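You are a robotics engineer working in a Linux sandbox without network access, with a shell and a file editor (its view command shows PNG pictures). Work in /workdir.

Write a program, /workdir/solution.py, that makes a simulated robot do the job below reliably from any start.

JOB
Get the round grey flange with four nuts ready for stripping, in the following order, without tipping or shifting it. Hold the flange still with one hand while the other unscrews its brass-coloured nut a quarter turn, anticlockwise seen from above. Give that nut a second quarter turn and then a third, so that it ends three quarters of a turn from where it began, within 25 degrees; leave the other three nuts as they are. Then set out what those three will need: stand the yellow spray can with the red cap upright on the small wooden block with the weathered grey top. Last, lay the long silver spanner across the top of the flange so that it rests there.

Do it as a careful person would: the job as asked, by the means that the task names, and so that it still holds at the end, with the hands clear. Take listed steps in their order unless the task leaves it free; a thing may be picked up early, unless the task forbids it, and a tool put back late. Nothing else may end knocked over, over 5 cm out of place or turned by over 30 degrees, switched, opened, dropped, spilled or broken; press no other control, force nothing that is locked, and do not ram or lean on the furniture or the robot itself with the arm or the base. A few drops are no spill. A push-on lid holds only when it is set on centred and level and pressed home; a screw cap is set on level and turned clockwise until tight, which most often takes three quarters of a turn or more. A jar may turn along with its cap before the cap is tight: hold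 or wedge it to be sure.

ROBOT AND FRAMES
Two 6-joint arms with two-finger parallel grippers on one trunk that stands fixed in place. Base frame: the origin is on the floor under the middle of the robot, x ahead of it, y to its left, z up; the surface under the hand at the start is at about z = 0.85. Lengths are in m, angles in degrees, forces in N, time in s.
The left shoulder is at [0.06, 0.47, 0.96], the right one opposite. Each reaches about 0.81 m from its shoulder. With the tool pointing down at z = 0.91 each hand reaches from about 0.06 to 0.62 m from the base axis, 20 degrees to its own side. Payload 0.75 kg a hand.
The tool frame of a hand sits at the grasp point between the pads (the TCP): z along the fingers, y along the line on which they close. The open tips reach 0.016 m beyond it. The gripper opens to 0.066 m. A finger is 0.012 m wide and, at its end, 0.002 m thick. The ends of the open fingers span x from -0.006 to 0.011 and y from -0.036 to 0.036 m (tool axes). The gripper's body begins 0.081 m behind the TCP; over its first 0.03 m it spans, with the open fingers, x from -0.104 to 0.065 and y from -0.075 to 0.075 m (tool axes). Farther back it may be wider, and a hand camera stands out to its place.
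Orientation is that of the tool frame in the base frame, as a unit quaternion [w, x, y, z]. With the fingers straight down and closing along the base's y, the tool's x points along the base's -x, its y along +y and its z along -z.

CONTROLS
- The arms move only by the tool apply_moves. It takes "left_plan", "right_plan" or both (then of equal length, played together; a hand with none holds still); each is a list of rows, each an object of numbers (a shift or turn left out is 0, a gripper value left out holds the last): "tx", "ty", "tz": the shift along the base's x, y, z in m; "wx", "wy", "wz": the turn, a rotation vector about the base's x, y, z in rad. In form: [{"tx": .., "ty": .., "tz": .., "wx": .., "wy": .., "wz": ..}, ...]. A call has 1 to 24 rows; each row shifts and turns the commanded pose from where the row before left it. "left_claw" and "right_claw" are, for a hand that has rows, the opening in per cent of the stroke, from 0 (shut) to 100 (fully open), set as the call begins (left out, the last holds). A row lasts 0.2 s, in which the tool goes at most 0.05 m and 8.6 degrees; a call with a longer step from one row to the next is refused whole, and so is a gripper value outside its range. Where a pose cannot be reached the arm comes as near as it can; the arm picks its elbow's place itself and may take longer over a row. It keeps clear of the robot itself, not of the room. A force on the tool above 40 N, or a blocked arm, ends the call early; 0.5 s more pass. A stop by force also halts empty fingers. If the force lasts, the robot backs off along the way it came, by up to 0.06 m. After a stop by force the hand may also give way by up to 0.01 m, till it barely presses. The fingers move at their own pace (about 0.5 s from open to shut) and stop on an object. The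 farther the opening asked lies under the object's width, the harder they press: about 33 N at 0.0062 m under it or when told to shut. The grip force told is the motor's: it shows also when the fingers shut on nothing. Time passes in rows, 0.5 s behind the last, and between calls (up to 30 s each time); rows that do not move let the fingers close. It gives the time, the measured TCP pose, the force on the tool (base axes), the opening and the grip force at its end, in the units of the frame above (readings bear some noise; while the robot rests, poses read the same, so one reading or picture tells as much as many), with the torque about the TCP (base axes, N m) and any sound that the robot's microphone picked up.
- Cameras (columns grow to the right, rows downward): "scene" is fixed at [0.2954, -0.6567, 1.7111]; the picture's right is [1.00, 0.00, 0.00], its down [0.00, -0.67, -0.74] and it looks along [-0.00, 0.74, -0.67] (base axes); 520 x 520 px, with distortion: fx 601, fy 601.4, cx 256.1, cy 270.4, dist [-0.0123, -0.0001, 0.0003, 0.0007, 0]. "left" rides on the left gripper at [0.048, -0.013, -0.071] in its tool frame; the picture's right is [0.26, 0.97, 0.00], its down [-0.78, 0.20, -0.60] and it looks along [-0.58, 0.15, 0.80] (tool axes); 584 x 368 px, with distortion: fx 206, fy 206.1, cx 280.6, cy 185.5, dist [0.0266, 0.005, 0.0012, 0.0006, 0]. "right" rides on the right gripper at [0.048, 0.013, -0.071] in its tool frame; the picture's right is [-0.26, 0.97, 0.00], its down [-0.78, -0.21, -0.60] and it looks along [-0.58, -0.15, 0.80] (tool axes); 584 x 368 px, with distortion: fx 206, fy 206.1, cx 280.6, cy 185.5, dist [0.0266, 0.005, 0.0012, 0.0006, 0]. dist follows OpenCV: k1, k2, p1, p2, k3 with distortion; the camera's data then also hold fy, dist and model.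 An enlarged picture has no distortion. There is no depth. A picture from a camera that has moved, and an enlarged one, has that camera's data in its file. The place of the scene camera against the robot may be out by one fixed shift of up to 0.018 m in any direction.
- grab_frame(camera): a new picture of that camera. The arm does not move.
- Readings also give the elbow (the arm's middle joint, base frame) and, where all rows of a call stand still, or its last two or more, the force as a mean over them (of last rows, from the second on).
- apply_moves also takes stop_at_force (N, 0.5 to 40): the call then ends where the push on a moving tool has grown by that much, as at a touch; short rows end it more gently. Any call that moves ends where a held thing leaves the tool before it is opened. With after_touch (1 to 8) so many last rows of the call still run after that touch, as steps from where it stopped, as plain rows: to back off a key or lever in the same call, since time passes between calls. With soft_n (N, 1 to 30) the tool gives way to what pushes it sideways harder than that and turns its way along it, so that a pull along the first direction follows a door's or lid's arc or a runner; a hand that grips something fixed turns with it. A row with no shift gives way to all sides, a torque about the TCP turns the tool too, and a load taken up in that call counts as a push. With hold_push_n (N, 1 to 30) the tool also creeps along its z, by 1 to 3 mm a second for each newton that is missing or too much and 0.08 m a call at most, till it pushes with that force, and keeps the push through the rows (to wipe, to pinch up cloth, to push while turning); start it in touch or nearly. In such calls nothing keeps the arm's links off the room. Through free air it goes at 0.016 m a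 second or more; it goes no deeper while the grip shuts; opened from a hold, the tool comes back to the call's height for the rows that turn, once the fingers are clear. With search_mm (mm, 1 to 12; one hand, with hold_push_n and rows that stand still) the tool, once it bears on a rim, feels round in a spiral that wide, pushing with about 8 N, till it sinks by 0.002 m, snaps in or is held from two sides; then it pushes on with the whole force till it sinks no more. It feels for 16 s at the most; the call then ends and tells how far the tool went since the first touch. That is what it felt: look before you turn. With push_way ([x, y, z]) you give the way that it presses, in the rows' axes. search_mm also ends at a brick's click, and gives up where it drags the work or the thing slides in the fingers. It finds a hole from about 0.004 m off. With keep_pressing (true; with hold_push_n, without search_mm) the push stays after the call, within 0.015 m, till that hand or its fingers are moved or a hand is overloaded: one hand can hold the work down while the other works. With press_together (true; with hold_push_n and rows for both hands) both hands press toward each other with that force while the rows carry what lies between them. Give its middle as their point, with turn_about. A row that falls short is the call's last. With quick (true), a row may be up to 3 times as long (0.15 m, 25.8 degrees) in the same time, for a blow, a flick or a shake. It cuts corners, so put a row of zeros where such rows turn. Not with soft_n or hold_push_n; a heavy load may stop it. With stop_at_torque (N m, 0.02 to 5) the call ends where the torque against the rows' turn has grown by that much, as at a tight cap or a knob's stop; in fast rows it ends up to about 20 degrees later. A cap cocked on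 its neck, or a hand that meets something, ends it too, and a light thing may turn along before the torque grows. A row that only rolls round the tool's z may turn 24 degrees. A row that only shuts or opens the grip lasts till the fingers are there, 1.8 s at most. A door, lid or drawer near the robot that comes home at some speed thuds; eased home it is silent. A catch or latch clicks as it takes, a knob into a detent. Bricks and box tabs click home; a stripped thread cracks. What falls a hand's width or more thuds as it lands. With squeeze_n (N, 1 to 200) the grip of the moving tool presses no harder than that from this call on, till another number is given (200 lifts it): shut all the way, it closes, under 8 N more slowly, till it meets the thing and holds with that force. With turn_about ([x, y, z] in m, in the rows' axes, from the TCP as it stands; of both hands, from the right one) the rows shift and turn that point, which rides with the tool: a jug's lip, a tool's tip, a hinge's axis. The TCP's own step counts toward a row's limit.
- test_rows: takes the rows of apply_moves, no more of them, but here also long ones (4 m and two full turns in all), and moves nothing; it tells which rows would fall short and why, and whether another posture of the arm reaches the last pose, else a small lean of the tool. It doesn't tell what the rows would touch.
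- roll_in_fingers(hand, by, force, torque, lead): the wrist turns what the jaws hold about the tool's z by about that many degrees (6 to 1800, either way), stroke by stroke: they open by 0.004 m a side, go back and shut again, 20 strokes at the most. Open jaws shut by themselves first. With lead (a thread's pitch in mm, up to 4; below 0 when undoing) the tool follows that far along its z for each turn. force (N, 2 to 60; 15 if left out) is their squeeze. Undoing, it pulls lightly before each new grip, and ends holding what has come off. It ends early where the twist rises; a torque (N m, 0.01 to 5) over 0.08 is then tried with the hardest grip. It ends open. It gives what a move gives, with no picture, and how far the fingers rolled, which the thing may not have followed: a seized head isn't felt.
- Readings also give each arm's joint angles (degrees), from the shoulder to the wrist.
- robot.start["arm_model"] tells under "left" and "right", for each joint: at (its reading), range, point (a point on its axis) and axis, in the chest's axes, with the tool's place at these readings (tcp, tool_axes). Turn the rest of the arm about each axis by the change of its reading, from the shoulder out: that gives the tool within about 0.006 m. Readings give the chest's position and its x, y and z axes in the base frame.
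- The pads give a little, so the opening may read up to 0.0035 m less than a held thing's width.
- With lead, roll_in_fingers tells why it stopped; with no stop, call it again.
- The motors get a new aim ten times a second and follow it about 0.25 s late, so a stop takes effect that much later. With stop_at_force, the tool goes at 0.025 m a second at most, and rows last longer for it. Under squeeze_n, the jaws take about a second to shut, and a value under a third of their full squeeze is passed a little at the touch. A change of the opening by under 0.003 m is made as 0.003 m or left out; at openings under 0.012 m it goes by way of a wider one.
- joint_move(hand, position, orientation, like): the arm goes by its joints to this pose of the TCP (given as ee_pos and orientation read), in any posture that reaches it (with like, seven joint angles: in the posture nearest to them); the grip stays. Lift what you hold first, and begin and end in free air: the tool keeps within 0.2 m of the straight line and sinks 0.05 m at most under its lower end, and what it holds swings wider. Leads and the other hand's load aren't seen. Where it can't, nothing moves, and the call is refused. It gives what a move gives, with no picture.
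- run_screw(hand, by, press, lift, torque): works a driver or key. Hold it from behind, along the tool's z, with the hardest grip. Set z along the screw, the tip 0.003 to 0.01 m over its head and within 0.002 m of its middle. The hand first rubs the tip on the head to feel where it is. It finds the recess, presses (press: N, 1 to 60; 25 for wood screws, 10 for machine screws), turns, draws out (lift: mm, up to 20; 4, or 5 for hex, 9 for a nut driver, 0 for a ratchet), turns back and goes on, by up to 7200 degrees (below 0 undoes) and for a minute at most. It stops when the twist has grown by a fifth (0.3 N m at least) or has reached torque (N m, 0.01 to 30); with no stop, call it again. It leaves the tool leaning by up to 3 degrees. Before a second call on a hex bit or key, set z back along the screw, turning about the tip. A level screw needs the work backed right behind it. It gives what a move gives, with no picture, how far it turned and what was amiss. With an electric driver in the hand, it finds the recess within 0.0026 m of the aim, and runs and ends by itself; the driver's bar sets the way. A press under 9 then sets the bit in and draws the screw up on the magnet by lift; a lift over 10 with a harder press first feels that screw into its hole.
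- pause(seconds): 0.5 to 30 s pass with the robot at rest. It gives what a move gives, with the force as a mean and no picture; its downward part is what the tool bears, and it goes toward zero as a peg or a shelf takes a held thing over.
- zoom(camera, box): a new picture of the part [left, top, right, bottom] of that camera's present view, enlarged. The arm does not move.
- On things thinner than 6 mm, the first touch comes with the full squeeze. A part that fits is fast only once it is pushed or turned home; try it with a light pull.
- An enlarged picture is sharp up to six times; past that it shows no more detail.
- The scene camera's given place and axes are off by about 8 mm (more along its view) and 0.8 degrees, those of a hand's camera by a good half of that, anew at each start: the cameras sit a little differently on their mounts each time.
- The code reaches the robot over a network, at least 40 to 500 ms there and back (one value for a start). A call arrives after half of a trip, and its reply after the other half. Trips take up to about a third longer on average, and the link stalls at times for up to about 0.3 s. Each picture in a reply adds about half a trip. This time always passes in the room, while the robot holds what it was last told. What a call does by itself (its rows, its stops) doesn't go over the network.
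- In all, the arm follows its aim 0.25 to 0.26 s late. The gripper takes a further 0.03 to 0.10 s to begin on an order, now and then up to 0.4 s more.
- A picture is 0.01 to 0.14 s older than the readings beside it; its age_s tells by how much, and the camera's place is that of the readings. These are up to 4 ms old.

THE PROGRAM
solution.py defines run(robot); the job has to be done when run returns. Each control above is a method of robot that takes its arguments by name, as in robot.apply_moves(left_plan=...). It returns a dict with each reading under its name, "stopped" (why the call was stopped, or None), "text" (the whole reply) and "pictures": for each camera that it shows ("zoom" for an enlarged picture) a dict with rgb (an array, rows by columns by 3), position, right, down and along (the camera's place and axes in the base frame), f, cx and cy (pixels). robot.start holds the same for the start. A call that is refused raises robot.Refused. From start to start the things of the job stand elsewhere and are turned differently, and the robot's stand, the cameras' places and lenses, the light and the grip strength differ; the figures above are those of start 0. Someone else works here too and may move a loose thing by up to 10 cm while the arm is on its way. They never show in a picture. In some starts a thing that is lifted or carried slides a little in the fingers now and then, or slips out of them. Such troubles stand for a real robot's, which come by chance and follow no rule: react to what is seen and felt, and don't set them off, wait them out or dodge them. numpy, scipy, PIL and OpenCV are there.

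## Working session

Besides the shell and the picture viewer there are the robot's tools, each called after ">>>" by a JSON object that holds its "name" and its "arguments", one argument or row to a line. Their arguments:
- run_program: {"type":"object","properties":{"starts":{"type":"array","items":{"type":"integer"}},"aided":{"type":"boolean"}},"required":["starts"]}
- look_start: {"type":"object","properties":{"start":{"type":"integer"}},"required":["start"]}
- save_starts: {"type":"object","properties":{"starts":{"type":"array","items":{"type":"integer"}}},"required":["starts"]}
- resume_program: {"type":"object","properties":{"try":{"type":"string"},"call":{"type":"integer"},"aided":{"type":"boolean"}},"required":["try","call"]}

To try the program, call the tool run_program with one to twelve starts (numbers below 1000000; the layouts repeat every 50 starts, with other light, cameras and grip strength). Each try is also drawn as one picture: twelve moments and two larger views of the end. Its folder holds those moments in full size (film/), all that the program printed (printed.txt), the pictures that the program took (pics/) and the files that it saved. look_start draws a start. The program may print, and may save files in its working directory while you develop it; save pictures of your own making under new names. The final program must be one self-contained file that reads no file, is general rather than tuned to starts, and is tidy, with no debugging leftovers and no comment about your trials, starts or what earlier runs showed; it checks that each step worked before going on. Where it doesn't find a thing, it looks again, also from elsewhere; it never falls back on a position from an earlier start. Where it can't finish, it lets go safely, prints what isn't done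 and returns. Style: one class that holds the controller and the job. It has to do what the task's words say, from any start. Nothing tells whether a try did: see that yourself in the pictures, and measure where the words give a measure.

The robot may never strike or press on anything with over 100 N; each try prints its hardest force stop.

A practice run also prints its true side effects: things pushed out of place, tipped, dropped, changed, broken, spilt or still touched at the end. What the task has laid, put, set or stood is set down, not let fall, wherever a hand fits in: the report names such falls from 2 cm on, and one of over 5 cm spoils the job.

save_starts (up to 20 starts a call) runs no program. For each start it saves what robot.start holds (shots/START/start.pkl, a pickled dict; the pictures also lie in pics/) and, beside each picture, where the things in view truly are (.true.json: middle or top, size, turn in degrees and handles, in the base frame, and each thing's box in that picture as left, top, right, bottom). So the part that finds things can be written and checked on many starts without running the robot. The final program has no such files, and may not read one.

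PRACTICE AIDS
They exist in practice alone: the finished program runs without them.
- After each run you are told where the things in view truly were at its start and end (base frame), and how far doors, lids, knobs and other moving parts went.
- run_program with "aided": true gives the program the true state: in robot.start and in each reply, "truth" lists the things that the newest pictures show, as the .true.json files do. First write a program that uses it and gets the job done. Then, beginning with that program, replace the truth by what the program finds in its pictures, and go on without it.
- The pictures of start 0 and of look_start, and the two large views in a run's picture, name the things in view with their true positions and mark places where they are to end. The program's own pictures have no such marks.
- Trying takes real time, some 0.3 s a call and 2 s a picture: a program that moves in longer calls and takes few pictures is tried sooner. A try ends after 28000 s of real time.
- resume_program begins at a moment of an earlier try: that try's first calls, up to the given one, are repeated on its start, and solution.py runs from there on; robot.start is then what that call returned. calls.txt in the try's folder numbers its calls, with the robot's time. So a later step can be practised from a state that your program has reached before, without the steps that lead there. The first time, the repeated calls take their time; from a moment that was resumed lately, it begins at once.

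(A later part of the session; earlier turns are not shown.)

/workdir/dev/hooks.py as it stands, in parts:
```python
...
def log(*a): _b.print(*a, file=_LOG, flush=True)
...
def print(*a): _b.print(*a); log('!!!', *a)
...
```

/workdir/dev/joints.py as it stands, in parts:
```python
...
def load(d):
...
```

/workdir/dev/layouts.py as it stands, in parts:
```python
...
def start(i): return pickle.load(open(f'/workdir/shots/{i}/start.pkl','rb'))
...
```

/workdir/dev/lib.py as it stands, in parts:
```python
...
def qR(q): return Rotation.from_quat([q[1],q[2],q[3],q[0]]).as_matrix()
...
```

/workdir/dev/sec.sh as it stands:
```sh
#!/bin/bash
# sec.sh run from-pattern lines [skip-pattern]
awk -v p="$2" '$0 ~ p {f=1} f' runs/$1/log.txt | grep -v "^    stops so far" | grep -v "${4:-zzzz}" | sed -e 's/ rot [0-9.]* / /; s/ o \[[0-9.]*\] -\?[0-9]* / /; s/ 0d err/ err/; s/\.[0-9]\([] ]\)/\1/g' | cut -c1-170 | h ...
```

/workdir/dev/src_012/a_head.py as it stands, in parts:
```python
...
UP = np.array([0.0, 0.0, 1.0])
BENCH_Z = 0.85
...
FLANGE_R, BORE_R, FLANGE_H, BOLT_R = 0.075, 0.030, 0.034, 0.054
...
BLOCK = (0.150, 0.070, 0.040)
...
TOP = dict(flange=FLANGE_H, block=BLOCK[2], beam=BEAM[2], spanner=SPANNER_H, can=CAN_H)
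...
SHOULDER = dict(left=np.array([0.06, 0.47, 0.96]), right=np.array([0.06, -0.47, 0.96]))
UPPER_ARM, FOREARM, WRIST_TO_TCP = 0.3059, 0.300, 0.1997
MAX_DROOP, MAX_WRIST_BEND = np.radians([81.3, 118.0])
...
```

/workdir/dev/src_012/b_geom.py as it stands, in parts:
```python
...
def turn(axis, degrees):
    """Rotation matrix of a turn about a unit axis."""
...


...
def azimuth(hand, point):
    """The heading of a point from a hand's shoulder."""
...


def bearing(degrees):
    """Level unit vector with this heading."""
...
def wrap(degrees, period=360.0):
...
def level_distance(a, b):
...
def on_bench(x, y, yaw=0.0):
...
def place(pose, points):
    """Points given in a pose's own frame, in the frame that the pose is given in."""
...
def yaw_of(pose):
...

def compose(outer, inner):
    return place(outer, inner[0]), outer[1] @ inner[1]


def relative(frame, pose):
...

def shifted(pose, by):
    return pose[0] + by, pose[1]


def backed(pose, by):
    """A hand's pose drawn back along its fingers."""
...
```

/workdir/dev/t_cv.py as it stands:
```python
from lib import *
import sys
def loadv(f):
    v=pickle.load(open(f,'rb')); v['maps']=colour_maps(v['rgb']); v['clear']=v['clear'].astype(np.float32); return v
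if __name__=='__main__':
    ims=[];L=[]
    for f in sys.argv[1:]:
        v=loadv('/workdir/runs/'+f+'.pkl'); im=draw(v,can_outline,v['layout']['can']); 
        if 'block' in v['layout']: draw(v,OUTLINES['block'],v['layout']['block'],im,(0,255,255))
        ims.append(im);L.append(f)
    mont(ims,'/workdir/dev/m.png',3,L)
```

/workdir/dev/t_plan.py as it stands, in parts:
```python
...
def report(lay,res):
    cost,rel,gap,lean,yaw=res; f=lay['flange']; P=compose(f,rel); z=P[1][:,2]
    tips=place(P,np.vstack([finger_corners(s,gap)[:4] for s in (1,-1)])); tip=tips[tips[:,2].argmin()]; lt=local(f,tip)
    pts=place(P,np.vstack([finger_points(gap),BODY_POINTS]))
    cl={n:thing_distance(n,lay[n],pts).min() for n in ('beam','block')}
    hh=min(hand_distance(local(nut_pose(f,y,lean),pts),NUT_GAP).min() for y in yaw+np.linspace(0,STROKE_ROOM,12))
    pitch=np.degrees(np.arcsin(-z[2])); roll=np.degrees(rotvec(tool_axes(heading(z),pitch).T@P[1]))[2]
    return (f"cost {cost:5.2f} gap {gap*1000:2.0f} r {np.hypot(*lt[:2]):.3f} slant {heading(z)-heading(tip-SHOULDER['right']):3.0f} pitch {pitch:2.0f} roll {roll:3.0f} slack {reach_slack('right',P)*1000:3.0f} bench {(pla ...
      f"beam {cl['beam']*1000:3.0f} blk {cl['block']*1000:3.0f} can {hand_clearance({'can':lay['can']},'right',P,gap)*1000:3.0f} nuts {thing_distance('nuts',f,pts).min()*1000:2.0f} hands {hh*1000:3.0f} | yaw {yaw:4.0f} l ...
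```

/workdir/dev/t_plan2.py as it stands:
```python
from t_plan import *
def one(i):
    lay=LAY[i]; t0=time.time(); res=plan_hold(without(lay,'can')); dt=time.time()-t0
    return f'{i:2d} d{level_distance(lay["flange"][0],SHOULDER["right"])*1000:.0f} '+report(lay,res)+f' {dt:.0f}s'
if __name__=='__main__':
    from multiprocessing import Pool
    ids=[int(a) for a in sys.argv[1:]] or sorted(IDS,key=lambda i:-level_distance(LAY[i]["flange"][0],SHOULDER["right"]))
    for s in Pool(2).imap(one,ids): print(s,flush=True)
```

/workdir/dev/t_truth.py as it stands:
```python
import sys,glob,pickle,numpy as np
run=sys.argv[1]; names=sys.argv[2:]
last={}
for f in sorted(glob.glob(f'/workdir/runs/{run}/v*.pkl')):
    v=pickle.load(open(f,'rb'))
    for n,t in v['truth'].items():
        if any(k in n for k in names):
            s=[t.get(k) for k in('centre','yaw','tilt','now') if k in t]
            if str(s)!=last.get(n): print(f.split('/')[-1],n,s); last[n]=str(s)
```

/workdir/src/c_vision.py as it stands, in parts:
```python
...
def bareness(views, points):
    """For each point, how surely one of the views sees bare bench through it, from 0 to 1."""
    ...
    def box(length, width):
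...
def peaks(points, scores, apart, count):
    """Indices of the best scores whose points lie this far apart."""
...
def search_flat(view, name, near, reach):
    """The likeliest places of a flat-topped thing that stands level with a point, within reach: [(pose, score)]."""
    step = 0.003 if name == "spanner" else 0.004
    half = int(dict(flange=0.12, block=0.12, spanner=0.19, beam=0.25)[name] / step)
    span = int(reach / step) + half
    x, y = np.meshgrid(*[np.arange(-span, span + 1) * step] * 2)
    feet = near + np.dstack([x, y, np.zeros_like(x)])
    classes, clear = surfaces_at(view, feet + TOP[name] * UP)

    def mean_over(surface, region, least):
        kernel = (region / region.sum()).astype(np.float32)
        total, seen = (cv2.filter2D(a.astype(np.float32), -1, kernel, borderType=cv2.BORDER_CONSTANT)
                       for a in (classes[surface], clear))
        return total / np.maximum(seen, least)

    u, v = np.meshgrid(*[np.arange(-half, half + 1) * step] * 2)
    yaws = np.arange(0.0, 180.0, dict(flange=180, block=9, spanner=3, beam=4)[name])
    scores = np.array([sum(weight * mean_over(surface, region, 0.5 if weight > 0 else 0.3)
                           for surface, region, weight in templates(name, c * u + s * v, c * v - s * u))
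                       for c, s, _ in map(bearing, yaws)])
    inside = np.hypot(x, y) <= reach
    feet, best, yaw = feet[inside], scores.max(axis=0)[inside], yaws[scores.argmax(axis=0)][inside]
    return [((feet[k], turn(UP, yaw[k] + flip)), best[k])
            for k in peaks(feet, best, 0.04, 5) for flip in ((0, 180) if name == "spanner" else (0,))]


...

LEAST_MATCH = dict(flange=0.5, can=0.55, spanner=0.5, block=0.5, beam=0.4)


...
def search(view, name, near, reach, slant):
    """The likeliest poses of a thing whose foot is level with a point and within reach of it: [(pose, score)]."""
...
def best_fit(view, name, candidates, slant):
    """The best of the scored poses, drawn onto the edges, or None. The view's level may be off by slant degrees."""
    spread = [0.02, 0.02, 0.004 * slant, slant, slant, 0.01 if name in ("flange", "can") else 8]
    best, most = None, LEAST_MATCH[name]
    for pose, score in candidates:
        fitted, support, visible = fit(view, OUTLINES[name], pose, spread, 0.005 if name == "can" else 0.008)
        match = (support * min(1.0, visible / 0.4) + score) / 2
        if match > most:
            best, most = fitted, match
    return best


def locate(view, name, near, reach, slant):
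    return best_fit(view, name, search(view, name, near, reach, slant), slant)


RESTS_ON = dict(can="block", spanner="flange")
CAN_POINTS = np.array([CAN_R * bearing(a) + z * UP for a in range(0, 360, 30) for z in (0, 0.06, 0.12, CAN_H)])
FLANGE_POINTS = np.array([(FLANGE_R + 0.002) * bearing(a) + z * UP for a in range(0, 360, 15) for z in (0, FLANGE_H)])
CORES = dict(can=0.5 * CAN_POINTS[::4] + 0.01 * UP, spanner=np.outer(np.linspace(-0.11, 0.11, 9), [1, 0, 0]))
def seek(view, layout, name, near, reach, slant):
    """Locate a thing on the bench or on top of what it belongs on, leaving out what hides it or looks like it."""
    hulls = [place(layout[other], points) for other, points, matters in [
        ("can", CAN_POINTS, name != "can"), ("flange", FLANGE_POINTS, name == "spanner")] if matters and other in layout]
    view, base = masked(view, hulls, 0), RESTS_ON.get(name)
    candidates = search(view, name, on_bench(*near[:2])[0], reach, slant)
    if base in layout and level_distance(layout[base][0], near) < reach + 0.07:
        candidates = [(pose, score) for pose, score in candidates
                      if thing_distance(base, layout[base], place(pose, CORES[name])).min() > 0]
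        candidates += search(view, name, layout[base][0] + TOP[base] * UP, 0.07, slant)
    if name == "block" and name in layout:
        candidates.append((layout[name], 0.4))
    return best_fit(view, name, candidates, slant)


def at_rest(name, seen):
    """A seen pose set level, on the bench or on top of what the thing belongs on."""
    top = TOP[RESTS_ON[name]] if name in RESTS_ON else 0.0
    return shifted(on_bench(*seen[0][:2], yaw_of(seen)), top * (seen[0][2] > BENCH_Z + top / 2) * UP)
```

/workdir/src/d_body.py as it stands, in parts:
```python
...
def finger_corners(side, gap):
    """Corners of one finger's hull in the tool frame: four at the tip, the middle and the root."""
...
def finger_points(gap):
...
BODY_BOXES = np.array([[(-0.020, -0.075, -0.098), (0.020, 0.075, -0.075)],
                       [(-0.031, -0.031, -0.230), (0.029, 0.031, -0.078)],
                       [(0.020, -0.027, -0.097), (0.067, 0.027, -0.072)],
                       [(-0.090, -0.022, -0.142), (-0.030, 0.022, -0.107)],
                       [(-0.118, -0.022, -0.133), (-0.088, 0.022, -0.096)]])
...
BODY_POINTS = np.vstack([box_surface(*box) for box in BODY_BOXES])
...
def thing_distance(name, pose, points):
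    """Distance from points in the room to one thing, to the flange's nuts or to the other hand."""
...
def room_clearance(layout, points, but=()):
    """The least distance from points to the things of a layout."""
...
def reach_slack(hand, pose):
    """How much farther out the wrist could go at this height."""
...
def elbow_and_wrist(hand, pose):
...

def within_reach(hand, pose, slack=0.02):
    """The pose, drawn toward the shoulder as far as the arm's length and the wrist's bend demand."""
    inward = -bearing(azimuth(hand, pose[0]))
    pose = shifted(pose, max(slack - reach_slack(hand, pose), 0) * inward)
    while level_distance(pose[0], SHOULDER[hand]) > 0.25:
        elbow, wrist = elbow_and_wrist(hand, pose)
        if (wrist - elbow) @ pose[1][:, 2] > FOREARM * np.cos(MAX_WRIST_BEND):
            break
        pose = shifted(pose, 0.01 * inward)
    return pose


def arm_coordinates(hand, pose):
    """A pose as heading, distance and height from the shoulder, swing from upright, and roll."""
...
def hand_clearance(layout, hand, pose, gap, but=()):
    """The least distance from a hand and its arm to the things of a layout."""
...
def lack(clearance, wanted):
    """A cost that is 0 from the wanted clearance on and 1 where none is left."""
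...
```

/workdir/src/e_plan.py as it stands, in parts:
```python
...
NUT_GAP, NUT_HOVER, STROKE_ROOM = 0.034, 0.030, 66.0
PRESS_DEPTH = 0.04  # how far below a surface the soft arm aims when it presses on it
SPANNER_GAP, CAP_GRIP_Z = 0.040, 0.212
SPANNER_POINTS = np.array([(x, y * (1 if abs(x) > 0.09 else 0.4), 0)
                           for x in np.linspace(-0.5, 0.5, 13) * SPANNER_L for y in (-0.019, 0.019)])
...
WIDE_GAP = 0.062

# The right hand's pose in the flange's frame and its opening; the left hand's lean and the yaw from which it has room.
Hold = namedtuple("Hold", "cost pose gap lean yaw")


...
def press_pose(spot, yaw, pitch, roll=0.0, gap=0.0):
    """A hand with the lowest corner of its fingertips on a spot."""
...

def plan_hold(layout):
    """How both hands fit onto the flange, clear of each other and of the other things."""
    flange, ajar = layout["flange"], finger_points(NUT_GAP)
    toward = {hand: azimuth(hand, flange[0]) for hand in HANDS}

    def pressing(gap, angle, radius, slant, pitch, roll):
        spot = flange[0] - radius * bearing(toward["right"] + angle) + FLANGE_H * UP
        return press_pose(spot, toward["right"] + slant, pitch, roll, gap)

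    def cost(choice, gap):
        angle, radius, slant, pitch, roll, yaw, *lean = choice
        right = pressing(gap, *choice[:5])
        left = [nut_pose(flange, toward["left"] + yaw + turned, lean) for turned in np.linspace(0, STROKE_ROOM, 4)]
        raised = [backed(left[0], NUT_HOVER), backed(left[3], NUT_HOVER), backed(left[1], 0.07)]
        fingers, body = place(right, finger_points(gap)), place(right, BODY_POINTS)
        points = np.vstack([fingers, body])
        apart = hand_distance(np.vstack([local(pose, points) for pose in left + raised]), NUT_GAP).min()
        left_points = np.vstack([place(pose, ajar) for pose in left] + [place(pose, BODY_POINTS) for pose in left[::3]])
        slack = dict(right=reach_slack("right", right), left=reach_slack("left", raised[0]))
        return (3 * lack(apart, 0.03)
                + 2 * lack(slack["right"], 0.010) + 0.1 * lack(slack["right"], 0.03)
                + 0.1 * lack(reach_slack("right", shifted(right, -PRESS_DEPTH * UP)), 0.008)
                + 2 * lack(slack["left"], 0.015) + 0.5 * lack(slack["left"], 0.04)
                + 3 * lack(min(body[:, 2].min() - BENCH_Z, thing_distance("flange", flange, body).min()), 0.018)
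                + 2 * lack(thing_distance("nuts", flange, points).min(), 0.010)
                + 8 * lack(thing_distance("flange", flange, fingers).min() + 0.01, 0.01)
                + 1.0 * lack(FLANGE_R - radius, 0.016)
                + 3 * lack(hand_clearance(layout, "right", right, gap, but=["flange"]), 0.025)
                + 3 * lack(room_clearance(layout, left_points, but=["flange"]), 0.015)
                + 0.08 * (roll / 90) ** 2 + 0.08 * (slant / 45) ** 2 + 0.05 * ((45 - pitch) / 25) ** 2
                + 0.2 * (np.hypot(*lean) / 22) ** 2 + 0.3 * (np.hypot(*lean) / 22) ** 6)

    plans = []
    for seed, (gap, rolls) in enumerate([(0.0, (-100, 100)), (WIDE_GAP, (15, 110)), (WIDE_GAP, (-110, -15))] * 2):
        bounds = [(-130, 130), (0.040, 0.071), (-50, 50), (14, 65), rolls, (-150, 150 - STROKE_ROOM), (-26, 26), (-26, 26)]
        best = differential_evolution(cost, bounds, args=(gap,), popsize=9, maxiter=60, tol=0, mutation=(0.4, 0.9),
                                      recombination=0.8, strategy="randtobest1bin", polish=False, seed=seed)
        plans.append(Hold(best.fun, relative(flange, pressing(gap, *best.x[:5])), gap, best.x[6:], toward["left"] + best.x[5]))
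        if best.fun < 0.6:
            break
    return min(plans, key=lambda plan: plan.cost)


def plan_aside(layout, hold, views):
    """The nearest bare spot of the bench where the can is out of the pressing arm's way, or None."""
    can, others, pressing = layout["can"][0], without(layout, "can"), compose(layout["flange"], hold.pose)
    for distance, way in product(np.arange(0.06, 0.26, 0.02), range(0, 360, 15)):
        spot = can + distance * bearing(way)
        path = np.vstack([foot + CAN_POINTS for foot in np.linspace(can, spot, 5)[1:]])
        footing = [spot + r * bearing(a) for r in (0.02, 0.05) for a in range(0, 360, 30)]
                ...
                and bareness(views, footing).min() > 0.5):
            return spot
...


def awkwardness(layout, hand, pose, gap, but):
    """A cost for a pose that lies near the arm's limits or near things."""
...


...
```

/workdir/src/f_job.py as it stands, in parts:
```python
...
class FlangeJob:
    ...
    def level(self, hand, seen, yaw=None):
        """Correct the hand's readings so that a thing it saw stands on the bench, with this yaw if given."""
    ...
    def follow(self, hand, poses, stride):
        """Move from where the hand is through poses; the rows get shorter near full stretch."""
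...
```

```bash
cd /workdir && dev/sec.sh 013_start11 "== carry_can" 95 "best_fit\|^  v" | cut -c1-130; python3 dev/t_cb.py 013_start11 | cut -c1-170
```

```text
== carry_can
#170 t332 R7 [389 -206 1126] cmd [0 0 71] 2d err [-0 -0 -8] F [-10 -9 -12] gap 54 33N 
#171 t333 R2 [390 -206 1134] cmd [0 0 8] err [0 0 0] F [-10 -9 -13] gap 54 33N 
  > settle (right, 0.008, 0.008, 5) -> True
#172 t338 R23 [326 31 1129] cmd [-65 237 -0] 24d err [2 0 -4] F [-10 -21 -16] gap 53 31N 
  > settle (right, 0.004, 0.008, 3) -> True
  > sight_can_over_block (False) -> (([310 30 910] yaw 0 tilt 0.9), [ 0.0149  0.0001 -0.0201])
#174 t340 R3 [340 30 1127] cmd [16 -3 -2] 2d err [-2 1 -0] F [-12 -23 -18] gap 53 30N 
  > settle (right, 0.003, 0.006, 5) -> True
#175 t342 R10 hold_push_n=2 [342 33 1103] cmd [0 0 0] err [1 3 -23] F [11 20 11] gap 53 31N 
#176 t345 R10 hold_push_n=2 [342 33 1104] cmd [0 0 0] err [-0 -0 0] F [-1 -2 -6] gap 53 31N 
  > sight_can_over_block () -> (([324 21 890] yaw -0 tilt 2.9), [0.     0.0104 0.    ])
#178 t347 R3 [342 29 1124] cmd [0 0 15] 3d err [0 -3 5] F [-11 -24 -18] gap 53 30N 
#179 t348 R2 [339 39 1104] cmd [-6 5 -1] 3d err [3 4 -18] F [13 25 8] gap 53 31N 
#180 t349 R2 [336 37 1106] cmd [-3 -4 5] err [0 2 -2] F [13 26 6] gap 53 31N 
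#181 t350 R2 [334 34 1111] cmd [-0 -2 9] err [-1 -0 -4] F [1 1 -12] gap 53 31N 
#182 t351 R2 [333 31 1140] cmd [1 0 10] err [-2 -3 18] F [-8 -15 -17] gap 53 30N 
#183 t352 R2 [334 32 1142] cmd [2 3 -4] err [-2 -2 5] F [-5 -10 -7] gap 53 30N 
  > settle (right, 0.003, 0.006, 5) -> False
#184 t354 R10 hold_push_n=2 [336 37 1103] cmd [0 0 0] err [2 5 -38] F [12 26 10] gap 53 31N 
#185 t357 R10 hold_push_n=2 [336 36 1104] cmd [0 0 0] err [0 -0 0] F [12 24 8] gap 53 31N 
  > sight_can_over_block () -> (([320 20 889] yaw -0 tilt 3.9), [0.0041 0.0116 0.    ])
#187 t359 R3 [335 31 1135] cmd [0 0 15] 4d err [-0 -4 16] F [-11 -25 -20] gap 53 31N 
#188 t360 R2 [337 40 1103] cmd [0 2 -10] 4d err [1 6 -21] F [14 28 9] gap 53 30N 
#189 t361 R2 [336 36 1108] cmd [-1 -6 5] err [-0 2 -0] F [13 26 7] gap 53 31N 
#190 t362 R2 [335 32 1114] cmd [0 -2 8] err [-0 -1 -3] F [0 1 -12] gap 53 31N 
#191 t363 R2 [335 30 1138] cmd [0 1 8] err [-1 -3 15] F [-7 -14 -16] gap 53 30N 
#192 t364 R2 [335 31 1143] cmd [1 3 -3] err [-1 -3 8] F [-11 -24 -19] gap 53 31N 
  > settle (right, 0.003, 0.006, 5) -> False
#193 t367 R10 hold_push_n=2 [337 36 1103] cmd [0 0 0] err [2 5 -39] F [13 26 9] gap 53 31N 
#194 t369 R10 hold_push_n=2 [337 36 1104] cmd [0 0 0] err [-0 -0 0] F [12 24 10] gap 53 30N 
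  > sight_can_over_block () -> (([321 20 889] yaw -0 tilt 3.8), [0.0036 0.012  0.    ])
#196 t371 R3 [336 31 1133] cmd [0 0 15] 4d err [-1 -4 14] F [-11 -26 -20] gap 53 31N 
#197 t372 R2 [339 40 1103] cmd [0 3 -8] 4d err [3 5 -20] F [14 28 10] gap 53 30N 
#198 t373 R2 [337 37 1109] cmd [-3 -5 5] err [1 2 -0] F [13 24 5] gap 53 30N 
#199 t374 R2 [336 33 1114] cmd [-1 -2 8] err [-0 -1 -3] F [3 5 -8] gap 53 30N 
#200 t375 R2 [334 31 1133] cmd [0 1 8] err [-1 -3 10] F [-4 -11 -16] gap 53 30N 
#201 t376 R2 [335 31 1143] cmd [1 3 -2] err [-1 -3 12] F [-10 -22 -20] gap 53 30N 
  > settle (right, 0.003, 0.006, 5) -> False
#202 t379 R10 hold_push_n=2 [336 37 1103] cmd [0 0 0] err [1 5 -39] F [13 26 10] gap 53 30N 
#203 t382 R10 hold_push_n=2 [336 36 1103] cmd [0 0 0] err [-0 -1 0] F [12 25 9] gap 53 30N 
  > sight_can_over_block () -> (([320 18 890] yaw -0 tilt 4.2), [0.0043 0.0134 0.    ])
#205 t383 R3 [333 31 1135] cmd [0 0 15] 4d err [-2 -4 16] F [-12 -25 -19] gap 53 31N 
#206 t384 R2 [337 40 1103] cmd [2 2 -10] 4d err [1 6 -21] F [12 28 10] gap 53 31N 
#207 t385 R2 [336 35 1108] cmd [-1 -6 5] err [0 1 -1] F [13 29 8] gap 53 30N 
#208 t386 R2 [336 33 1118] cmd [-0 -1 8] err [-0 -0 1] F [-2 -3 -13] gap 53 30N 
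  > settle (right, 0.003, 0.006, 5) -> True
#209 t389 R10 hold_push_n=2 [335 32 1103] cmd [0 0 0] err [-0 -1 -14] F [11 25 9] gap 53 31N 
#210 t392 R10 hold_push_n=2 [335 32 1103] cmd [0 0 0] err [-0 -0 0] F [11 23 10] gap 53 30N 
  > sight_can_over_block () -> (([319 14 890] yaw -0 tilt 4.1), [0.0054 0.0166 0.    ])
#212 t393 R3 [334 27 1133] cmd [0 0 15] 4d err [-0 -5 14] F [-11 -24 -20] gap 53 30N 
#213 t394 R2 [338 39 1103] cmd [1 7 -8] 4d err [2 4 -20] F [14 28 9] gap 53 30N 
#214 t395 R2 [336 36 1108] cmd [-2 -4 5] err [0 2 -1] F [12 26 6] gap 53 31N 
#215 t396 R2 [334 33 1112] cmd [-0 -2 8] err [-1 -0 -4] F [0 2 -12] gap 53 30N 
#216 t398 R2 [334 30 1142] cmd [1 0 10] err [-2 -4 19] F [-9 -17 -17] gap 53 30N 
#217 t399 R2 [335 32 1144] cmd [2 4 -4] err [-0 -2 6] F [-8 -17 -13] gap 53 30N 
  > settle (right, 0.003, 0.006, 5) -> False
#218 t401 R10 hold_push_n=2 [337 37 1103] cmd [0 0 0] err [2 5 -41] F [12 26 9] gap 53 30N 
#219 t404 R10 hold_push_n=2 [337 36 1103] cmd [0 0 0] err [-0 -0 0] F [7 15 1] gap 53 30N 
  > sight_can_over_block () -> (([321 20 890] yaw -0 tilt 3.9), [0.0031 0.0112 0.    ])
== put_down
#221 t407 R10 hold_push_n=2 [337 35 1103] cmd [0 0 0] err [-0 -1 0] F [10 21 13] gap 53 30N 
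#222 t408 R1 right_claw=100 [338 34 1102] cmd [0 0 0] err [1 -0 -0] F [10 19 10] gap 66 0N 
#223 t410 R9 [311 -1 1189] cmd [-26 -35 78] 3d err [0 -0 8] F [-6 -14 -14] gap 66 0N 
== withdraw
#224 t416 R24 [345 -532 1174] cmd [29 -527 -21] 74d err [4 -3 6] F [11 -0 7] gap 66 0N 
#225 t417 R4 [307 -563 1173] cmd [-36 -30 -2] 8d err [-1 -1 1] F [11 -2 8] gap 66 0N 
== withdraw
== lay_spanner
  > fit (([534 254 849] yaw -0 tilt 0.1), 0.94, 1) moved [2 -2 1]
  > face_brass () -> (([534 254 849] yaw 60 tilt 0.1), 3.021)
  > fit_nut () -> (([561 303 850] yaw 46 tilt 0.1), 1)
== pick_spanner
#231 t427 L1 left_claw=100 [309 379 1165] cmd [0 0 0] err [0 0 0] F [1 0 -0] gap 65 0N 
#232 t430 L13 [296 384 1050] cmd [-9 3 -116] err [-3 2 1] F [11 -5 7] gap 65 0N 
  > plan_spanner_grip () -> ([-3 0 15] yaw -0 tilt 178.0)
#234 t436 L13 [356 351 965] cmd [64 -35 -86] 61d err [-4 2 0] F [-10 4 -0] gap 65 0N 
#235 t437 L2 [362 348 956] cmd [4 -2 -10] err [1 -1 2] F [-3 3 3] gap 65 0N 
  > settle (left, 0.004, 0.01, 3) -> True
  > fit (([362 355 851] yaw 99 tilt 0.1), 0.7294, 0.6439) moved [2 2 1]
#237 t439 L5 [364 349 920] cmd [0 3 -37] err [1 -2 1] F [0 -1 7] gap 65 0N 
#238 t440 L3 [363 352 906] cmd [-1 2 -14] err [0 0 0] F [3 -1 7] gap 65 0N 
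  > settle (left, 0.004, 0.01, 3) -> True
  > fit (([360 362 855] yaw 100 tilt 0.0), 0.8409, 0.6288) moved [-2 6 5]
#240 t442 L1 left_claw=60 [362 352 905] cmd [0 0 0] err [-0 0 -1] F [3 -2 6] gap 39 0N 
#241 t443 L3 [360 357 887] cmd [-1 5 -19] 1d err [-0 -0 1] F [2 -1 7] gap 39 0N 
#242 t444 L2 [361 358 879] cmd [0 0 -7] err [0 -0 -0] F [2 -2 7] gap 39 0N 
  > settle (left, 0.003, 0.007, 5) -> True
#243 t447 L10 hold_push_n=2 [361 358 873] cmd [0 0 0] err [-0 0 -6] F [1 -1 7] gap 39 0N 
#244 t449 L10 hold_push_n=2 [361 358 867] cmd [0 0 0] err [0 0 -6] F [2 -1 7] gap 39 0N 
#245 t452 L10 hold_push_n=2 [361 358 866] cmd [0 0 0] err [0 0 -0] F [1 -1 9] gap 39 0N 
#246 t453 L1 left_claw=0 [361 358 866] cmd [0 0 0] err [0 0 -0] F [1 0 7] gap 15 34N 
#247 t455 L6 [356 360 901] cmd [0 0 50] 1d err [-5 1 -15] F [-0 -1 -12] gap 15 33N 
#248 t456 L3 [362 358 915] cmd [5 -1 15] err [0 -0 -0] F [1 -1 -13] gap 15 33N 
#249 t458 L24 [368 356 982] cmd [176 -102 67] 96d err [-169 100 -0] F [5 -1 4] gap 0 25N stopped in row 5 (left hand): the held th
013_start11 v173_scene true mid-block [-5. -8. 27.] tilt 1 est foot [-15.  -0.  20.]  (([310.1 30.9 910.4] yaw 0.0 tilt 0.9 el 36
013_start11 v177_scene true mid-block [  8. -11.   1.] tilt 3 est foot [ -0. -10.  -0.]  (([324.9 21.0 890.0] yaw -0.0 tilt 2.9 el 36
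013_start11 v186_scene true mid-block [ 3. -9.  1.] tilt 5 est foot [ -4. -12.  -0.]  (([320.7 20.1 889.9] yaw -0.0 tilt 3.9 el 36
013_start11 v195_scene true mid-block [  4. -10.   1.] tilt 5 est foot [ -4. -12.  -0.]  (([321.0 20.0 889.7] yaw -0.0 tilt 3.8 el 36
013_start11 v204_scene true mid-block [  3. -11.   2.] tilt 5 est foot [ -4. -13.  -0.]  (([320.6 18.2 890.0] yaw -0.0 tilt 4.2 el 36
013_start11 v211_scene true mid-block [  2. -14.   2.] tilt 5 est foot [ -5. -17.  -0.]  (([319.5 14.5 890.1] yaw -0.0 tilt 4.1 el 36
013_start11 v220_scene true mid-block [ 5. -9.  2.] tilt 5 est foot [ -3. -11.  -0.]  (([321.9 20.0 890.3] yaw -0.0 tilt 3.9 el 36
```

```bash
cd /workdir && python3 dev/t_truth.py 013_start11 "rust rem" "weathered" | tail -8; python3 - <<'E'
import glob,pickle,numpy as np
for run in sorted(glob.glob('/workdir/runs/01[23]_*')):
    v=pickle.load(open(sorted(glob.glob(run+'/v*.pkl'))[-1],'rb')); T=v['truth']
    c=np.array(T['rust remover']['centre']); b=np.array(T['weathered block']['centre']); y=np.radians(T['weathered block']['yaw']); d=c-b
    n=open(run+'/log.txt').read().count('sight_can_over_block')
    print(run[14:],'along %.0f across %.0f z %.0f'%((d[0]*np.cos(y)+d[1]*np.sin(y))*1000,(-d[0]*np.sin(y)+d[1]*np.cos(y))*1000,d[2]*1000),n,'d',round(np.hypot(b[0]-.06,b[1]+.47)*1000))
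E
```

```text
v173_scene.pkl rust remover [[0.328, 0.018, 1.034], -85.0, 1]
v177_scene.pkl rust remover [[0.341, 0.015, 1.009], -85.0, 3]
v186_scene.pkl rust remover [[0.336, 0.017, 1.009], -85.0, 5]
v195_scene.pkl rust remover [[0.337, 0.016, 1.009], -86.0, 5]
v204_scene.pkl rust remover [[0.336, 0.015, 1.01], -86.0, 5]
v211_scene.pkl rust remover [[0.335, 0.012, 1.01], -87.0, 5]
v220_scene.pkl rust remover [[0.338, 0.017, 1.01], -87.0, 5]
v226_scene.pkl rust remover [[0.338, 0.004, 1.008], -91.0, 0]
012_start0 along -8 across -3 z 138 6 d 546
012_start1 along 0 across 2 z 138 4 d 470
012_start2 along 2 across -2 z 138 2 d 476
012_start3 along -0 across -3 z 138 3 d 555
012_start4 along 5 across 3 z 138 2 d 432
012_start7 along 10 across -10 z 138 18 d 507
013_start0 along -9 across 2 z 138 4 d 561
013_start11 along 7 across -21 z 138 7 d 566
013_start14 along 1 across -7 z 138 2 d 501
013_start17 along -4 across 1 z 137 4 d 526
013_start23 along 2 across 8 z 138 14 d 594
013_start26 along 1 across 8 z 138 3 d 622
013_start6 along -9 across 3 z 138 2 d 616
013_start7 along 1 across -4 z 138 2 d 507
```

```bash
cd /workdir && python3 - <<'E'
import pickle,numpy as np
s=pickle.load(open('shots/11/start.pkl','rb')); m=s['arm_model']['right']
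for j in (m['joints'] if 'joints' in m else m): print(j)
def calls(run):
    f=open(f'runs/{run}/calls.pkl','rb')
    while True:
        try: yield pickle.load(f)
        except EOFError: return
for run,a,b in (('013_start11',48,58),('013_start11',16,29),('013_start23',73,87)):
    for n,name,kw,r in calls(run):
        if a<=n<b and 'right_joint angles' in r: print(n,r['right_joint angles'])
E
```

```text
at
range
point
axis
slides
tcp
tool_axes
48 [57.1, 62.2, 0.0, 30.9, 9.0, 10.9, -122.3]
49 [57.3, 68.6, 0.0, 20.5, 6.0, 14.9, -119.2]
51 [57.3, 66.5, 0.0, 32.4, 15.1, 7.1, -129.3]
52 [56.9, 66.1, 0.0, 32.8, 16.8, 7.4, -131.0]
53 [56.9, 65.8, 0.0, 28.9, 11.8, 10.8, -126.1]
55 [56.9, 65.7, 0.0, 32.5, 16.8, 8.2, -130.9]
56 [56.8, 64.9, 0.0, 37.0, 45.4, 3.0, -160.1]
57 [56.8, 65.0, 0.0, 37.1, 60.1, 2.7, -174.5]
16 [57.7, 62.2, 0.0, 32.6, 27.6, 9.1, 8.8]
17 [58.0, 67.2, 0.0, 25.0, 20.3, 11.4, 16.3]
19 [58.3, 65.5, 0.0, 35.9, 38.3, 5.5, -3.0]
20 [58.3, 65.3, 0.0, 35.3, 32.1, 6.6, 3.1]
21 [58.3, 65.0, 0.0, 33.1, 24.8, 8.7, 10.6]
22 [58.1, 64.4, 0.0, 33.0, 23.4, 9.5, 11.9]
24 [58.0, 64.4, 0.0, 33.6, 28.2, 8.8, 7.1]
25 [57.9, 64.5, 0.0, 35.2, 34.0, 7.3, 1.2]
26 [57.9, 64.9, 0.0, 38.6, 73.8, 4.2, -39.3]
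27 [58.1, 65.1, 0.0, 40.9, 133.3, 5.0, -98.7]
28 [58.1, 65.4, 0.0, 41.3, 143.2, 6.5, -109.2]
73 [55.5, 62.8, 0.0, 31.0, 4.2, 11.7, -116.3]
74 [55.4, 64.8, 0.0, 29.5, 4.6, 11.8, -116.7]
76 [55.4, 66.2, 0.0, 29.7, 4.1, 10.1, -115.4]
77 [55.6, 66.5, 0.0, 30.3, 3.1, 8.7, -114.5]
79 [55.6, 66.0, 0.0, 32.6, 4.0, 5.6, -115.6]
80 [55.6, 65.6, 0.0, 33.8, 5.4, 3.5, -117.2]
81 [55.6, 65.3, 0.0, 34.8, 8.0, 1.6, -119.9]
82 [55.6, 65.7, 0.0, 34.5, 9.5, 0.3, -121.6]
83 [55.8, 66.4, 0.0, 34.1, 1.3, -2.0, -114.0]
84 [55.5, 66.7, 0.0, 32.7, 1.0, 8.2, -112.7]
85 [55.6, 65.5, 0.0, 39.3, 1.8, 1.2, -111.6]
86 [55.4, 64.2, 0.0, 43.1, 0.3, -4.3, -107.9]
```

```bash
cd /workdir && rm -rf dev/src_013 && cp -r src dev/src_013 && python3 - <<'E'
import re
def sub(f,a,b):
    s=open(f).read(); assert s.count(a)==1,(f,a,s.count(a)); open(f,'w').write(s.replace(a,b))
f='src/b_geom.py'
sub(f,'''def compose(outer''','''def slope_of(pose):
    """How steeply a pose's x axis rises."""
    return float(np.degrees(np.arcsin(np.clip(pose[1][2, 0], -1, 1))))


def compose(outer''')
sub(f,'''def shifted(pose, by)''','''def inverse(pose):
    return relative(pose, (np.zeros(3), np.eye(3)))


def shifted(pose, by)''')
f='src/c_vision.py'
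sub(f,'''    return [((feet[k], turn(UP, yaw[k] + flip)), best[k])
            for k in peaks(feet, best, 0.04, 5) for flip in ((0, 180) if name == "spanner" else (0,))]''',
'''    count, flips = (10, (0, 180)) if name == "spanner" else (5, (0,))
    return [((feet[k], turn(UP, yaw[k] + flip)), best[k]) for k in peaks(feet, best, 0.04, count) for flip in flips]''')
sub(f,'''LEAST_MATCH = dict(flange=0.5, can=0.55, spanner=0.5, block=0.5, beam=0.4)
''','''LEAST_MATCH = dict(flange=0.5, can=0.55, spanner=0.6, block=0.5, beam=0.4)
KNOWN_SCORE = 0.45  # what the last known pose counts for beside those that a search comes up with
''')
sub(f,'''    best, most = None, LEAST_MATCH[name]
''','''    best, most, by_edges = None, LEAST_MATCH[name], 0.85 if name == "spanner" else 0.5
''')
sub(f,'''        match = (support * min(1.0, visible / 0.4) + score) / 2
''','''        match = by_edges * support * min(1.0, visible / 0.4) + (1 - by_edges) * score
''')
sub(f,'''def locate(view, name, near, reach, slant):
    return best_fit(view, name, search(view, name, near, reach, slant), slant)
''','''def locate(view, name, known, reach, slant):
    """The pose of a thing that is within reach of a known pose, or None."""
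    return best_fit(view, name, search(view, name, known[0], reach, slant) + [(known, KNOWN_SCORE)], slant)
''')
sub(f,'''    if name == "block" and name in layout:
        candidates.append((layout[name], 0.4))
    return best_fit(view, name, candidates, slant)
''','''    if name in layout:
        candidates.append((layout[name], KNOWN_SCORE))
    seen = best_fit(view, name, candidates, slant)
    return best_fit(view, name, candidates, LEANING) if seen is None and name == "spanner" else seen
''')
sub(f,'''RESTS_ON = dict(can="block", spanner="flange")
''','''RESTS_ON = dict(can="block", spanner="flange")
LEANING = 6  # the slant allowed for a spanner that may lie with one end on something
''')
sub(f,'''    """A seen pose set level, on the bench or on top of what the thing belongs on."""
    top = TOP[RESTS_ON[name]] if name in RESTS_ON else 0.0
    return shifted(on_bench(*seen[0][:2], yaw_of(seen)), top * (seen[0][2] > BENCH_Z + top / 2) * UP)
''','''    """A seen pose set level on the bench, or the can on the block. A raised spanner keeps its height and slope."""
    height = seen[0][2] - BENCH_Z
    if name == "spanner" and height > 0.011:
        return seen[0], turn(UP, yaw_of(seen)) @ turn([0, -1, 0], slope_of(seen))
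    return shifted(on_bench(*seen[0][:2], yaw_of(seen)), (name == "can" and height > BLOCK[2] / 2) * BLOCK[2] * UP)
''')
f='src/d_body.py'
sub(f,'''def within_reach(hand, pose, slack=0.02):
    """The pose, drawn toward the shoulder as far as the arm's length and the wrist's bend demand."""
    inward = -bearing(azimuth(hand, pose[0]))
    pose = shifted(pose, max(slack - reach_slack(hand, pose), 0) * inward)
    while level_distance(pose[0], SHOULDER[hand]) > 0.25:
        elbow, wrist = elbow_and_wrist(hand, pose)
        if (wrist - elbow) @ pose[1][:, 2] > FOREARM * np.cos(MAX_WRIST_BEND):
            break
        pose = shifted(pose, 0.01 * inward)
    return pose
''','''def wrist_bend(hand, pose):
    elbow, wrist = elbow_and_wrist(hand, pose)
    return np.arccos(np.clip((wrist - elbow) @ pose[1][:, 2] / np.linalg.norm(wrist - elbow), -1, 1))


def within_reach(hand, pose, slack=0.02):
    """The pose, drawn toward the shoulder as far as the arm's length and the wrist's bend demand."""
    inward = -bearing(azimuth(hand, pose[0]))
    pose = shifted(pose, max(slack - reach_slack(hand, pose), 0) * inward)
    while level_distance(pose[0], SHOULDER[hand]) > 0.25 and wrist_bend(hand, pose) > MAX_WRIST_BEND:
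        pose = shifted(pose, 0.01 * inward)
    return pose


def arm_hulls(hand, pose, gap):
    """Corners of the convex parts of a hand and its forearm: the fingers first."""
    parts = [finger_corners(side, gap) for side in (1, -1)] + [list(product(*box.T)) for box in BODY_BOXES]
    cube = np.array(list(product((-0.03, 0.03), repeat=3)))
    return [place(pose, part) for part in parts] + [np.vstack([joint + cube for joint in elbow_and_wrist(hand, pose)])]
''')
E
python3 - <<'E'
import sys; sys.path.insert(0,'/workdir/dev')
from lib import *
def calls(run):
    f=open(f'/workdir/runs/{run}/calls.pkl','rb')
    while True:
        try: yield pickle.load(f)
        except EOFError: return
for run,ns in (('013_start11',(12,48,49,51,56,16,19,28)),('013_start23',(73,77,82,86)),('013_start26',range(17,30,3))):
    for n,name,kw,r in calls(run):
        if n in ns and 'right_joint angles' in r:
            P=(np.array(r['right_ee_pos']),qR(r['right_orientation'])); print(n,r['right_joint angles'][5],round(np.degrees(wrist_bend('right',P)),1),(elbow_and_wrist('right',P)[0]-r['right_elbow']).round(3))
E
```

```text
12 64.5 64.3 [-0.    -0.     0.001]
16 9.1 9.1 [-0.    -0.     0.001]
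19 5.5 5.4 [0.    0.    0.001]
28 6.5 6.3 [ 0.    -0.    -0.001]
48 10.9 10.8 [-0.  0.  0.]
49 14.9 14.9 [-0.  0. -0.]
51 7.1 7.1 [-0.  0. -0.]
56 3.0 3.2 [ 0.001 -0.    -0.   ]
73 11.7 11.7 [-0.  0.  0.]
77 8.7 8.9 [ 0. -0. -0.]
82 0.3 0.3 [ 0. -0.  0.]
86 -4.3 4.4 [ 0. -0.  0.]
17 87.0 87.0 [0. 0. 0.]
20 25.2 25.1 [0. 0. 0.]
23 5.7 5.6 [-0.001  0.001  0.   ]
26 4.5 4.3 [ 0.     0.    -0.001]
29 5.8 5.8 [ 0.    -0.    -0.001]
```

```bash
cd /workdir && python3 - <<'E'
def sub(f,a,b):
    s=open(f).read(); assert s.count(a)==1,(f,a,s.count(a)); open(f,'w').write(s.replace(a,b))
f='src/e_plan.py'
sub(f,'PRESS_DEPTH = 0.04 ','PRESS_DEPTH = 0.03 ')
sub(f,'''# The right hand's pose in the flange's frame and its opening; the left hand's lean and the yaw from which it has room.
Hold = namedtuple("Hold", "cost pose gap lean yaw")
''','''# The right hand's pose in the flange's frame and its opening, the left hand's lean and the yaw from
# which it has room to turn, and the optimiser's figures from which these follow.
Hold = namedtuple("Hold", "cost pose gap lean yaw choice")
''')
sub(f,'''def plan_hold(layout):
    """How both hands fit onto the flange, clear of each other and of the other things."""''','''def plan_hold(layout, like=None):
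    """How both hands fit onto the flange, clear of each other and of the other things; near an earlier plan if given."""''')
sub(f,'''        slack = dict(right=reach_slack("right", right), left=reach_slack("left", raised[0]))
        return (3 * lack(apart, 0.03)
                + 2 * lack(slack["right"], 0.010) + 0.1 * lack(slack["right"], 0.03)
                + 0.1 * lack(reach_slack("right", shifted(right, -PRESS_DEPTH * UP)), 0.008)
''','''        slack = dict(right=reach_slack("right", right), left=reach_slack("left", raised[0]))
        sunk = [shifted(right, -share * PRESS_DEPTH * UP) for share in (0.5, 1)]
        return (3 * lack(apart, 0.03)
                + 2 * lack(slack["right"], 0.008) + 0.1 * lack(slack["right"], 0.03)
                + 0.1 * lack(reach_slack("right", sunk[1]), 0.008)
                + 0.8 * lack(min(wrist_bend("right", pose) for pose in sunk), np.radians(12))
''')
sub(f,'''1.0 * lack(FLANGE_R - radius, 0.016)''','''2 * lack(FLANGE_R - radius, 0.015)''')
s=open(f).read()
a=s.index('    plans = []\n'); b=s.index('def plan_aside')
s=s[:a]+'''    if like:
        leeway = [6, 0.008, 3, 3, 5, 0.1, 0.1, 0.1]
        ranges = [(like.gap, np.c_[like.choice - leeway, like.choice + leeway])]
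    else:
        ranges = 2 * [(gap, [(-130, 130), (0.040, 0.071), (-50, 50), (14, 65), rolls, (-150, 150 - STROKE_ROOM), (-26, 26), (-26, 26)])
                      for gap, rolls in [(0.0, (-100, 100)), (WIDE_GAP, (15, 110)), (WIDE_GAP, (-110, -15))]]
    plans = []
    for seed, (gap, bounds) in enumerate(ranges):
        best = differential_evolution(cost, bounds, args=(gap,), popsize=9, maxiter=25 if like else 60, tol=0, seed=seed,
                                      mutation=(0.4, 0.9), recombination=0.8, strategy="randtobest1bin", polish=False)
        pose = relative(flange, pressing(gap, *best.x[:5]))
        plans.append(Hold(best.fun, pose, gap, best.x[6:], toward["left"] + best.x[5], best.x))
        if best.fun < 0.6:
            break
    return min(plans, key=lambda plan: plan.cost)


'''+s[b:]
a=s.index('def awkwardness')
s=s[:a]+'''def awkwardness(layout, pose, but):
    """A cost for a pose of the left hand round the spanner that lies near the arm's limits or near things."""
    above, wrist, roll = backed(pose, 0.04), elbow_and_wrist("left", pose)[1], arm_coordinates("left", pose)[5]
    points = place(pose, np.vstack([finger_points(SPANNER_GAP), BODY_POINTS]))
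    return (3 * lack(0.03 - level_distance(within_reach("left", above, 0.04)[0], above[0]), 0.03)
            + 3 * lack(170 - abs(roll), 40) + 0.2 * (roll / 120) ** 2
            + 3 * lack(level_distance(wrist, SHOULDER["left"]) - 0.08, 0.08)
            + 3 * lack(hand_clearance(layout, "left", pose, SPANNER_GAP, but), 0.03)
            + 3 * lack(thing_distance("nuts", layout["flange"], points).min(), 0.012))


def plan_places(layout, views, failed):
    """For each way between the nuts, the cost and the pose in the flange's frame that keep the spanner's ends freest.

    failed holds the ways in which it has not come to lie level.
    """
    ends = np.array([[(side * x, y, 0) for x in (0.10, 0.115, 0.13, 0.145) for y in np.linspace(-0.026, 0.026, 5)]
                     for side in (1, -1)])

    def option(way, skew, shift):
        across = shift * bearing(way + skew) + FLANGE_H * UP, turn(UP, way + skew)
        laid = compose(layout["flange"], across)
        return (4 * lack(room_clearance(layout, place(laid, SPANNER_POINTS), ["flange", "spanner"]), 0.025)
                + 4 * (1 - bareness(views, place(laid, ends)).mean(axis=1)).sum()
                + 0.3 * (skew / 12) ** 2 + 0.4 * (shift / 0.024) ** 2
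                + 3 * sum(abs(wrap(way - other, 180)) < 45 for other in failed)), across

    return [min((option(way, skew, shift) for skew in range(-12, 13, 6) for shift in 0.008 * np.arange(-3, 4)),
                key=lambda choice: choice[0]) for way in (45, 135, 225, 315)]


def plan_spanner(layout, views, failed):
    """The left hand's pose in the spanner's frame, and the spanner's in the flange's, that suit picking and laying."""
    raised = layout["spanner"][0][2] > BENCH_Z
    places, plans = plan_places(layout, views, failed), []
    for along, yaw, pitch in product((0, -0.022, 0.022), (0, 180), (88, 80, 72, 64, 56)):
        grip = press_pose(np.array([along, 0, -0.006 * raised]), yaw, pitch)
        picking = (awkwardness(layout, compose(layout["spanner"], grip), ["spanner"] + ["flange"] * raised)
                   + 0.5 * ((88 - pitch) / 30) ** 2 + 25 * abs(along))
        for cost, across in places:
            laying = awkwardness(layout, compose(compose(layout["flange"], across), grip), ["flange", "spanner"])
            plans.append((picking + cost + laying, grip, across))
    return min(plans, key=lambda plan: plan[0])[1:]
'''
open(f,'w').write(s)
sub('dev/t_plan.py','cost,rel,gap,lean,yaw=res;','cost,rel,gap,lean,yaw,_=res;')
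sub('dev/t_plan.py',"slack {reach_slack('right',P)*1000:3.0f} bench","slack {reach_slack('right',P)*1000:3.0f} bend {np.degrees(wrist_bend('right',shifted(P,-.025*UP))):2.0f} bench")
E
OMP_NUM_THREADS=1 python3 dev/t_plan2.py 11 23 26 19 0 14 1 34 10 5 | cut -c1-200
```

```text
11 d863 cost  1.73 gap 62 r 0.070 slant   6 pitch 14 roll  42 slack   6 bend  6 bench 17 beam  20 blk  23 can  75 nuts  9 hands  71 | yaw  -61 lean  0 slack 51 69s
23 d859 cost  3.17 gap 62 r 0.066 slant  -5 pitch 14 roll  70 slack   6 bend  7 bench 14 beam   4 blk   4 can -13 nuts  8 hands  31 | yaw   55 lean  3 slack 89 69s
26 d829 cost  1.18 gap  0 r 0.063 slant   2 pitch 34 roll  67 slack   8 bend 26 bench 26 beam  14 blk  14 can  12 nuts  9 hands  24 | yaw  -11 lean 19 slack 24 70s
19 d812 cost  0.03 gap  0 r 0.062 slant  -2 pitch 29 roll  -1 slack  23 bend 12 bench 24 beam  48 blk 126 can 147 nuts 10 hands  74 | yaw  -57 lean  0 slack 50 12s
 0 d811 cost  0.44 gap 62 r 0.054 slant -18 pitch 25 roll  28 slack   8 bend 28 bench 27 beam  22 blk  22 can -25 nuts 10 hands  34 | yaw  -58 lean 18 slack 24 22s
14 d808 cost  2.35 gap 62 r 0.064 slant -31 pitch 22 roll -20 slack   9 bend 37 bench 17 beam  21 blk  56 can  -7 nuts 15 hands   6 | yaw -116 lean 18 slack 25 69s
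 1 d808 cost  0.04 gap  0 r 0.062 slant  -2 pitch 30 roll  -1 slack  25 bend 14 bench 27 beam  26 blk  84 can 106 nuts 10 hands  69 | yaw  -47 lean  6 slack 44 12s
34 d804 cost  0.01 gap  0 r 0.062 slant  -2 pitch 33 roll  -0 slack  26 bend 17 bench 32 beam  65 blk 112 can 104 nuts 10 hands  74 | yaw   18 lean  0 slack 85 12s
10 d799 cost  0.42 gap  0 r 0.062 slant -26 pitch 27 roll -12 slack  14 bend 34 bench 17 beam  44 blk  25 can 163 nuts 10 hands  25 | yaw  -46 lean 16 slack 27 11s
 5 d795 cost  0.07 gap  0 r 0.061 slant  -6 pitch 36 roll  -0 slack  30 bend 21 bench 37 beam  25 blk  92 can  54 nuts 20 hands  44 | yaw  -27 lean 11 slack 38 11s
```

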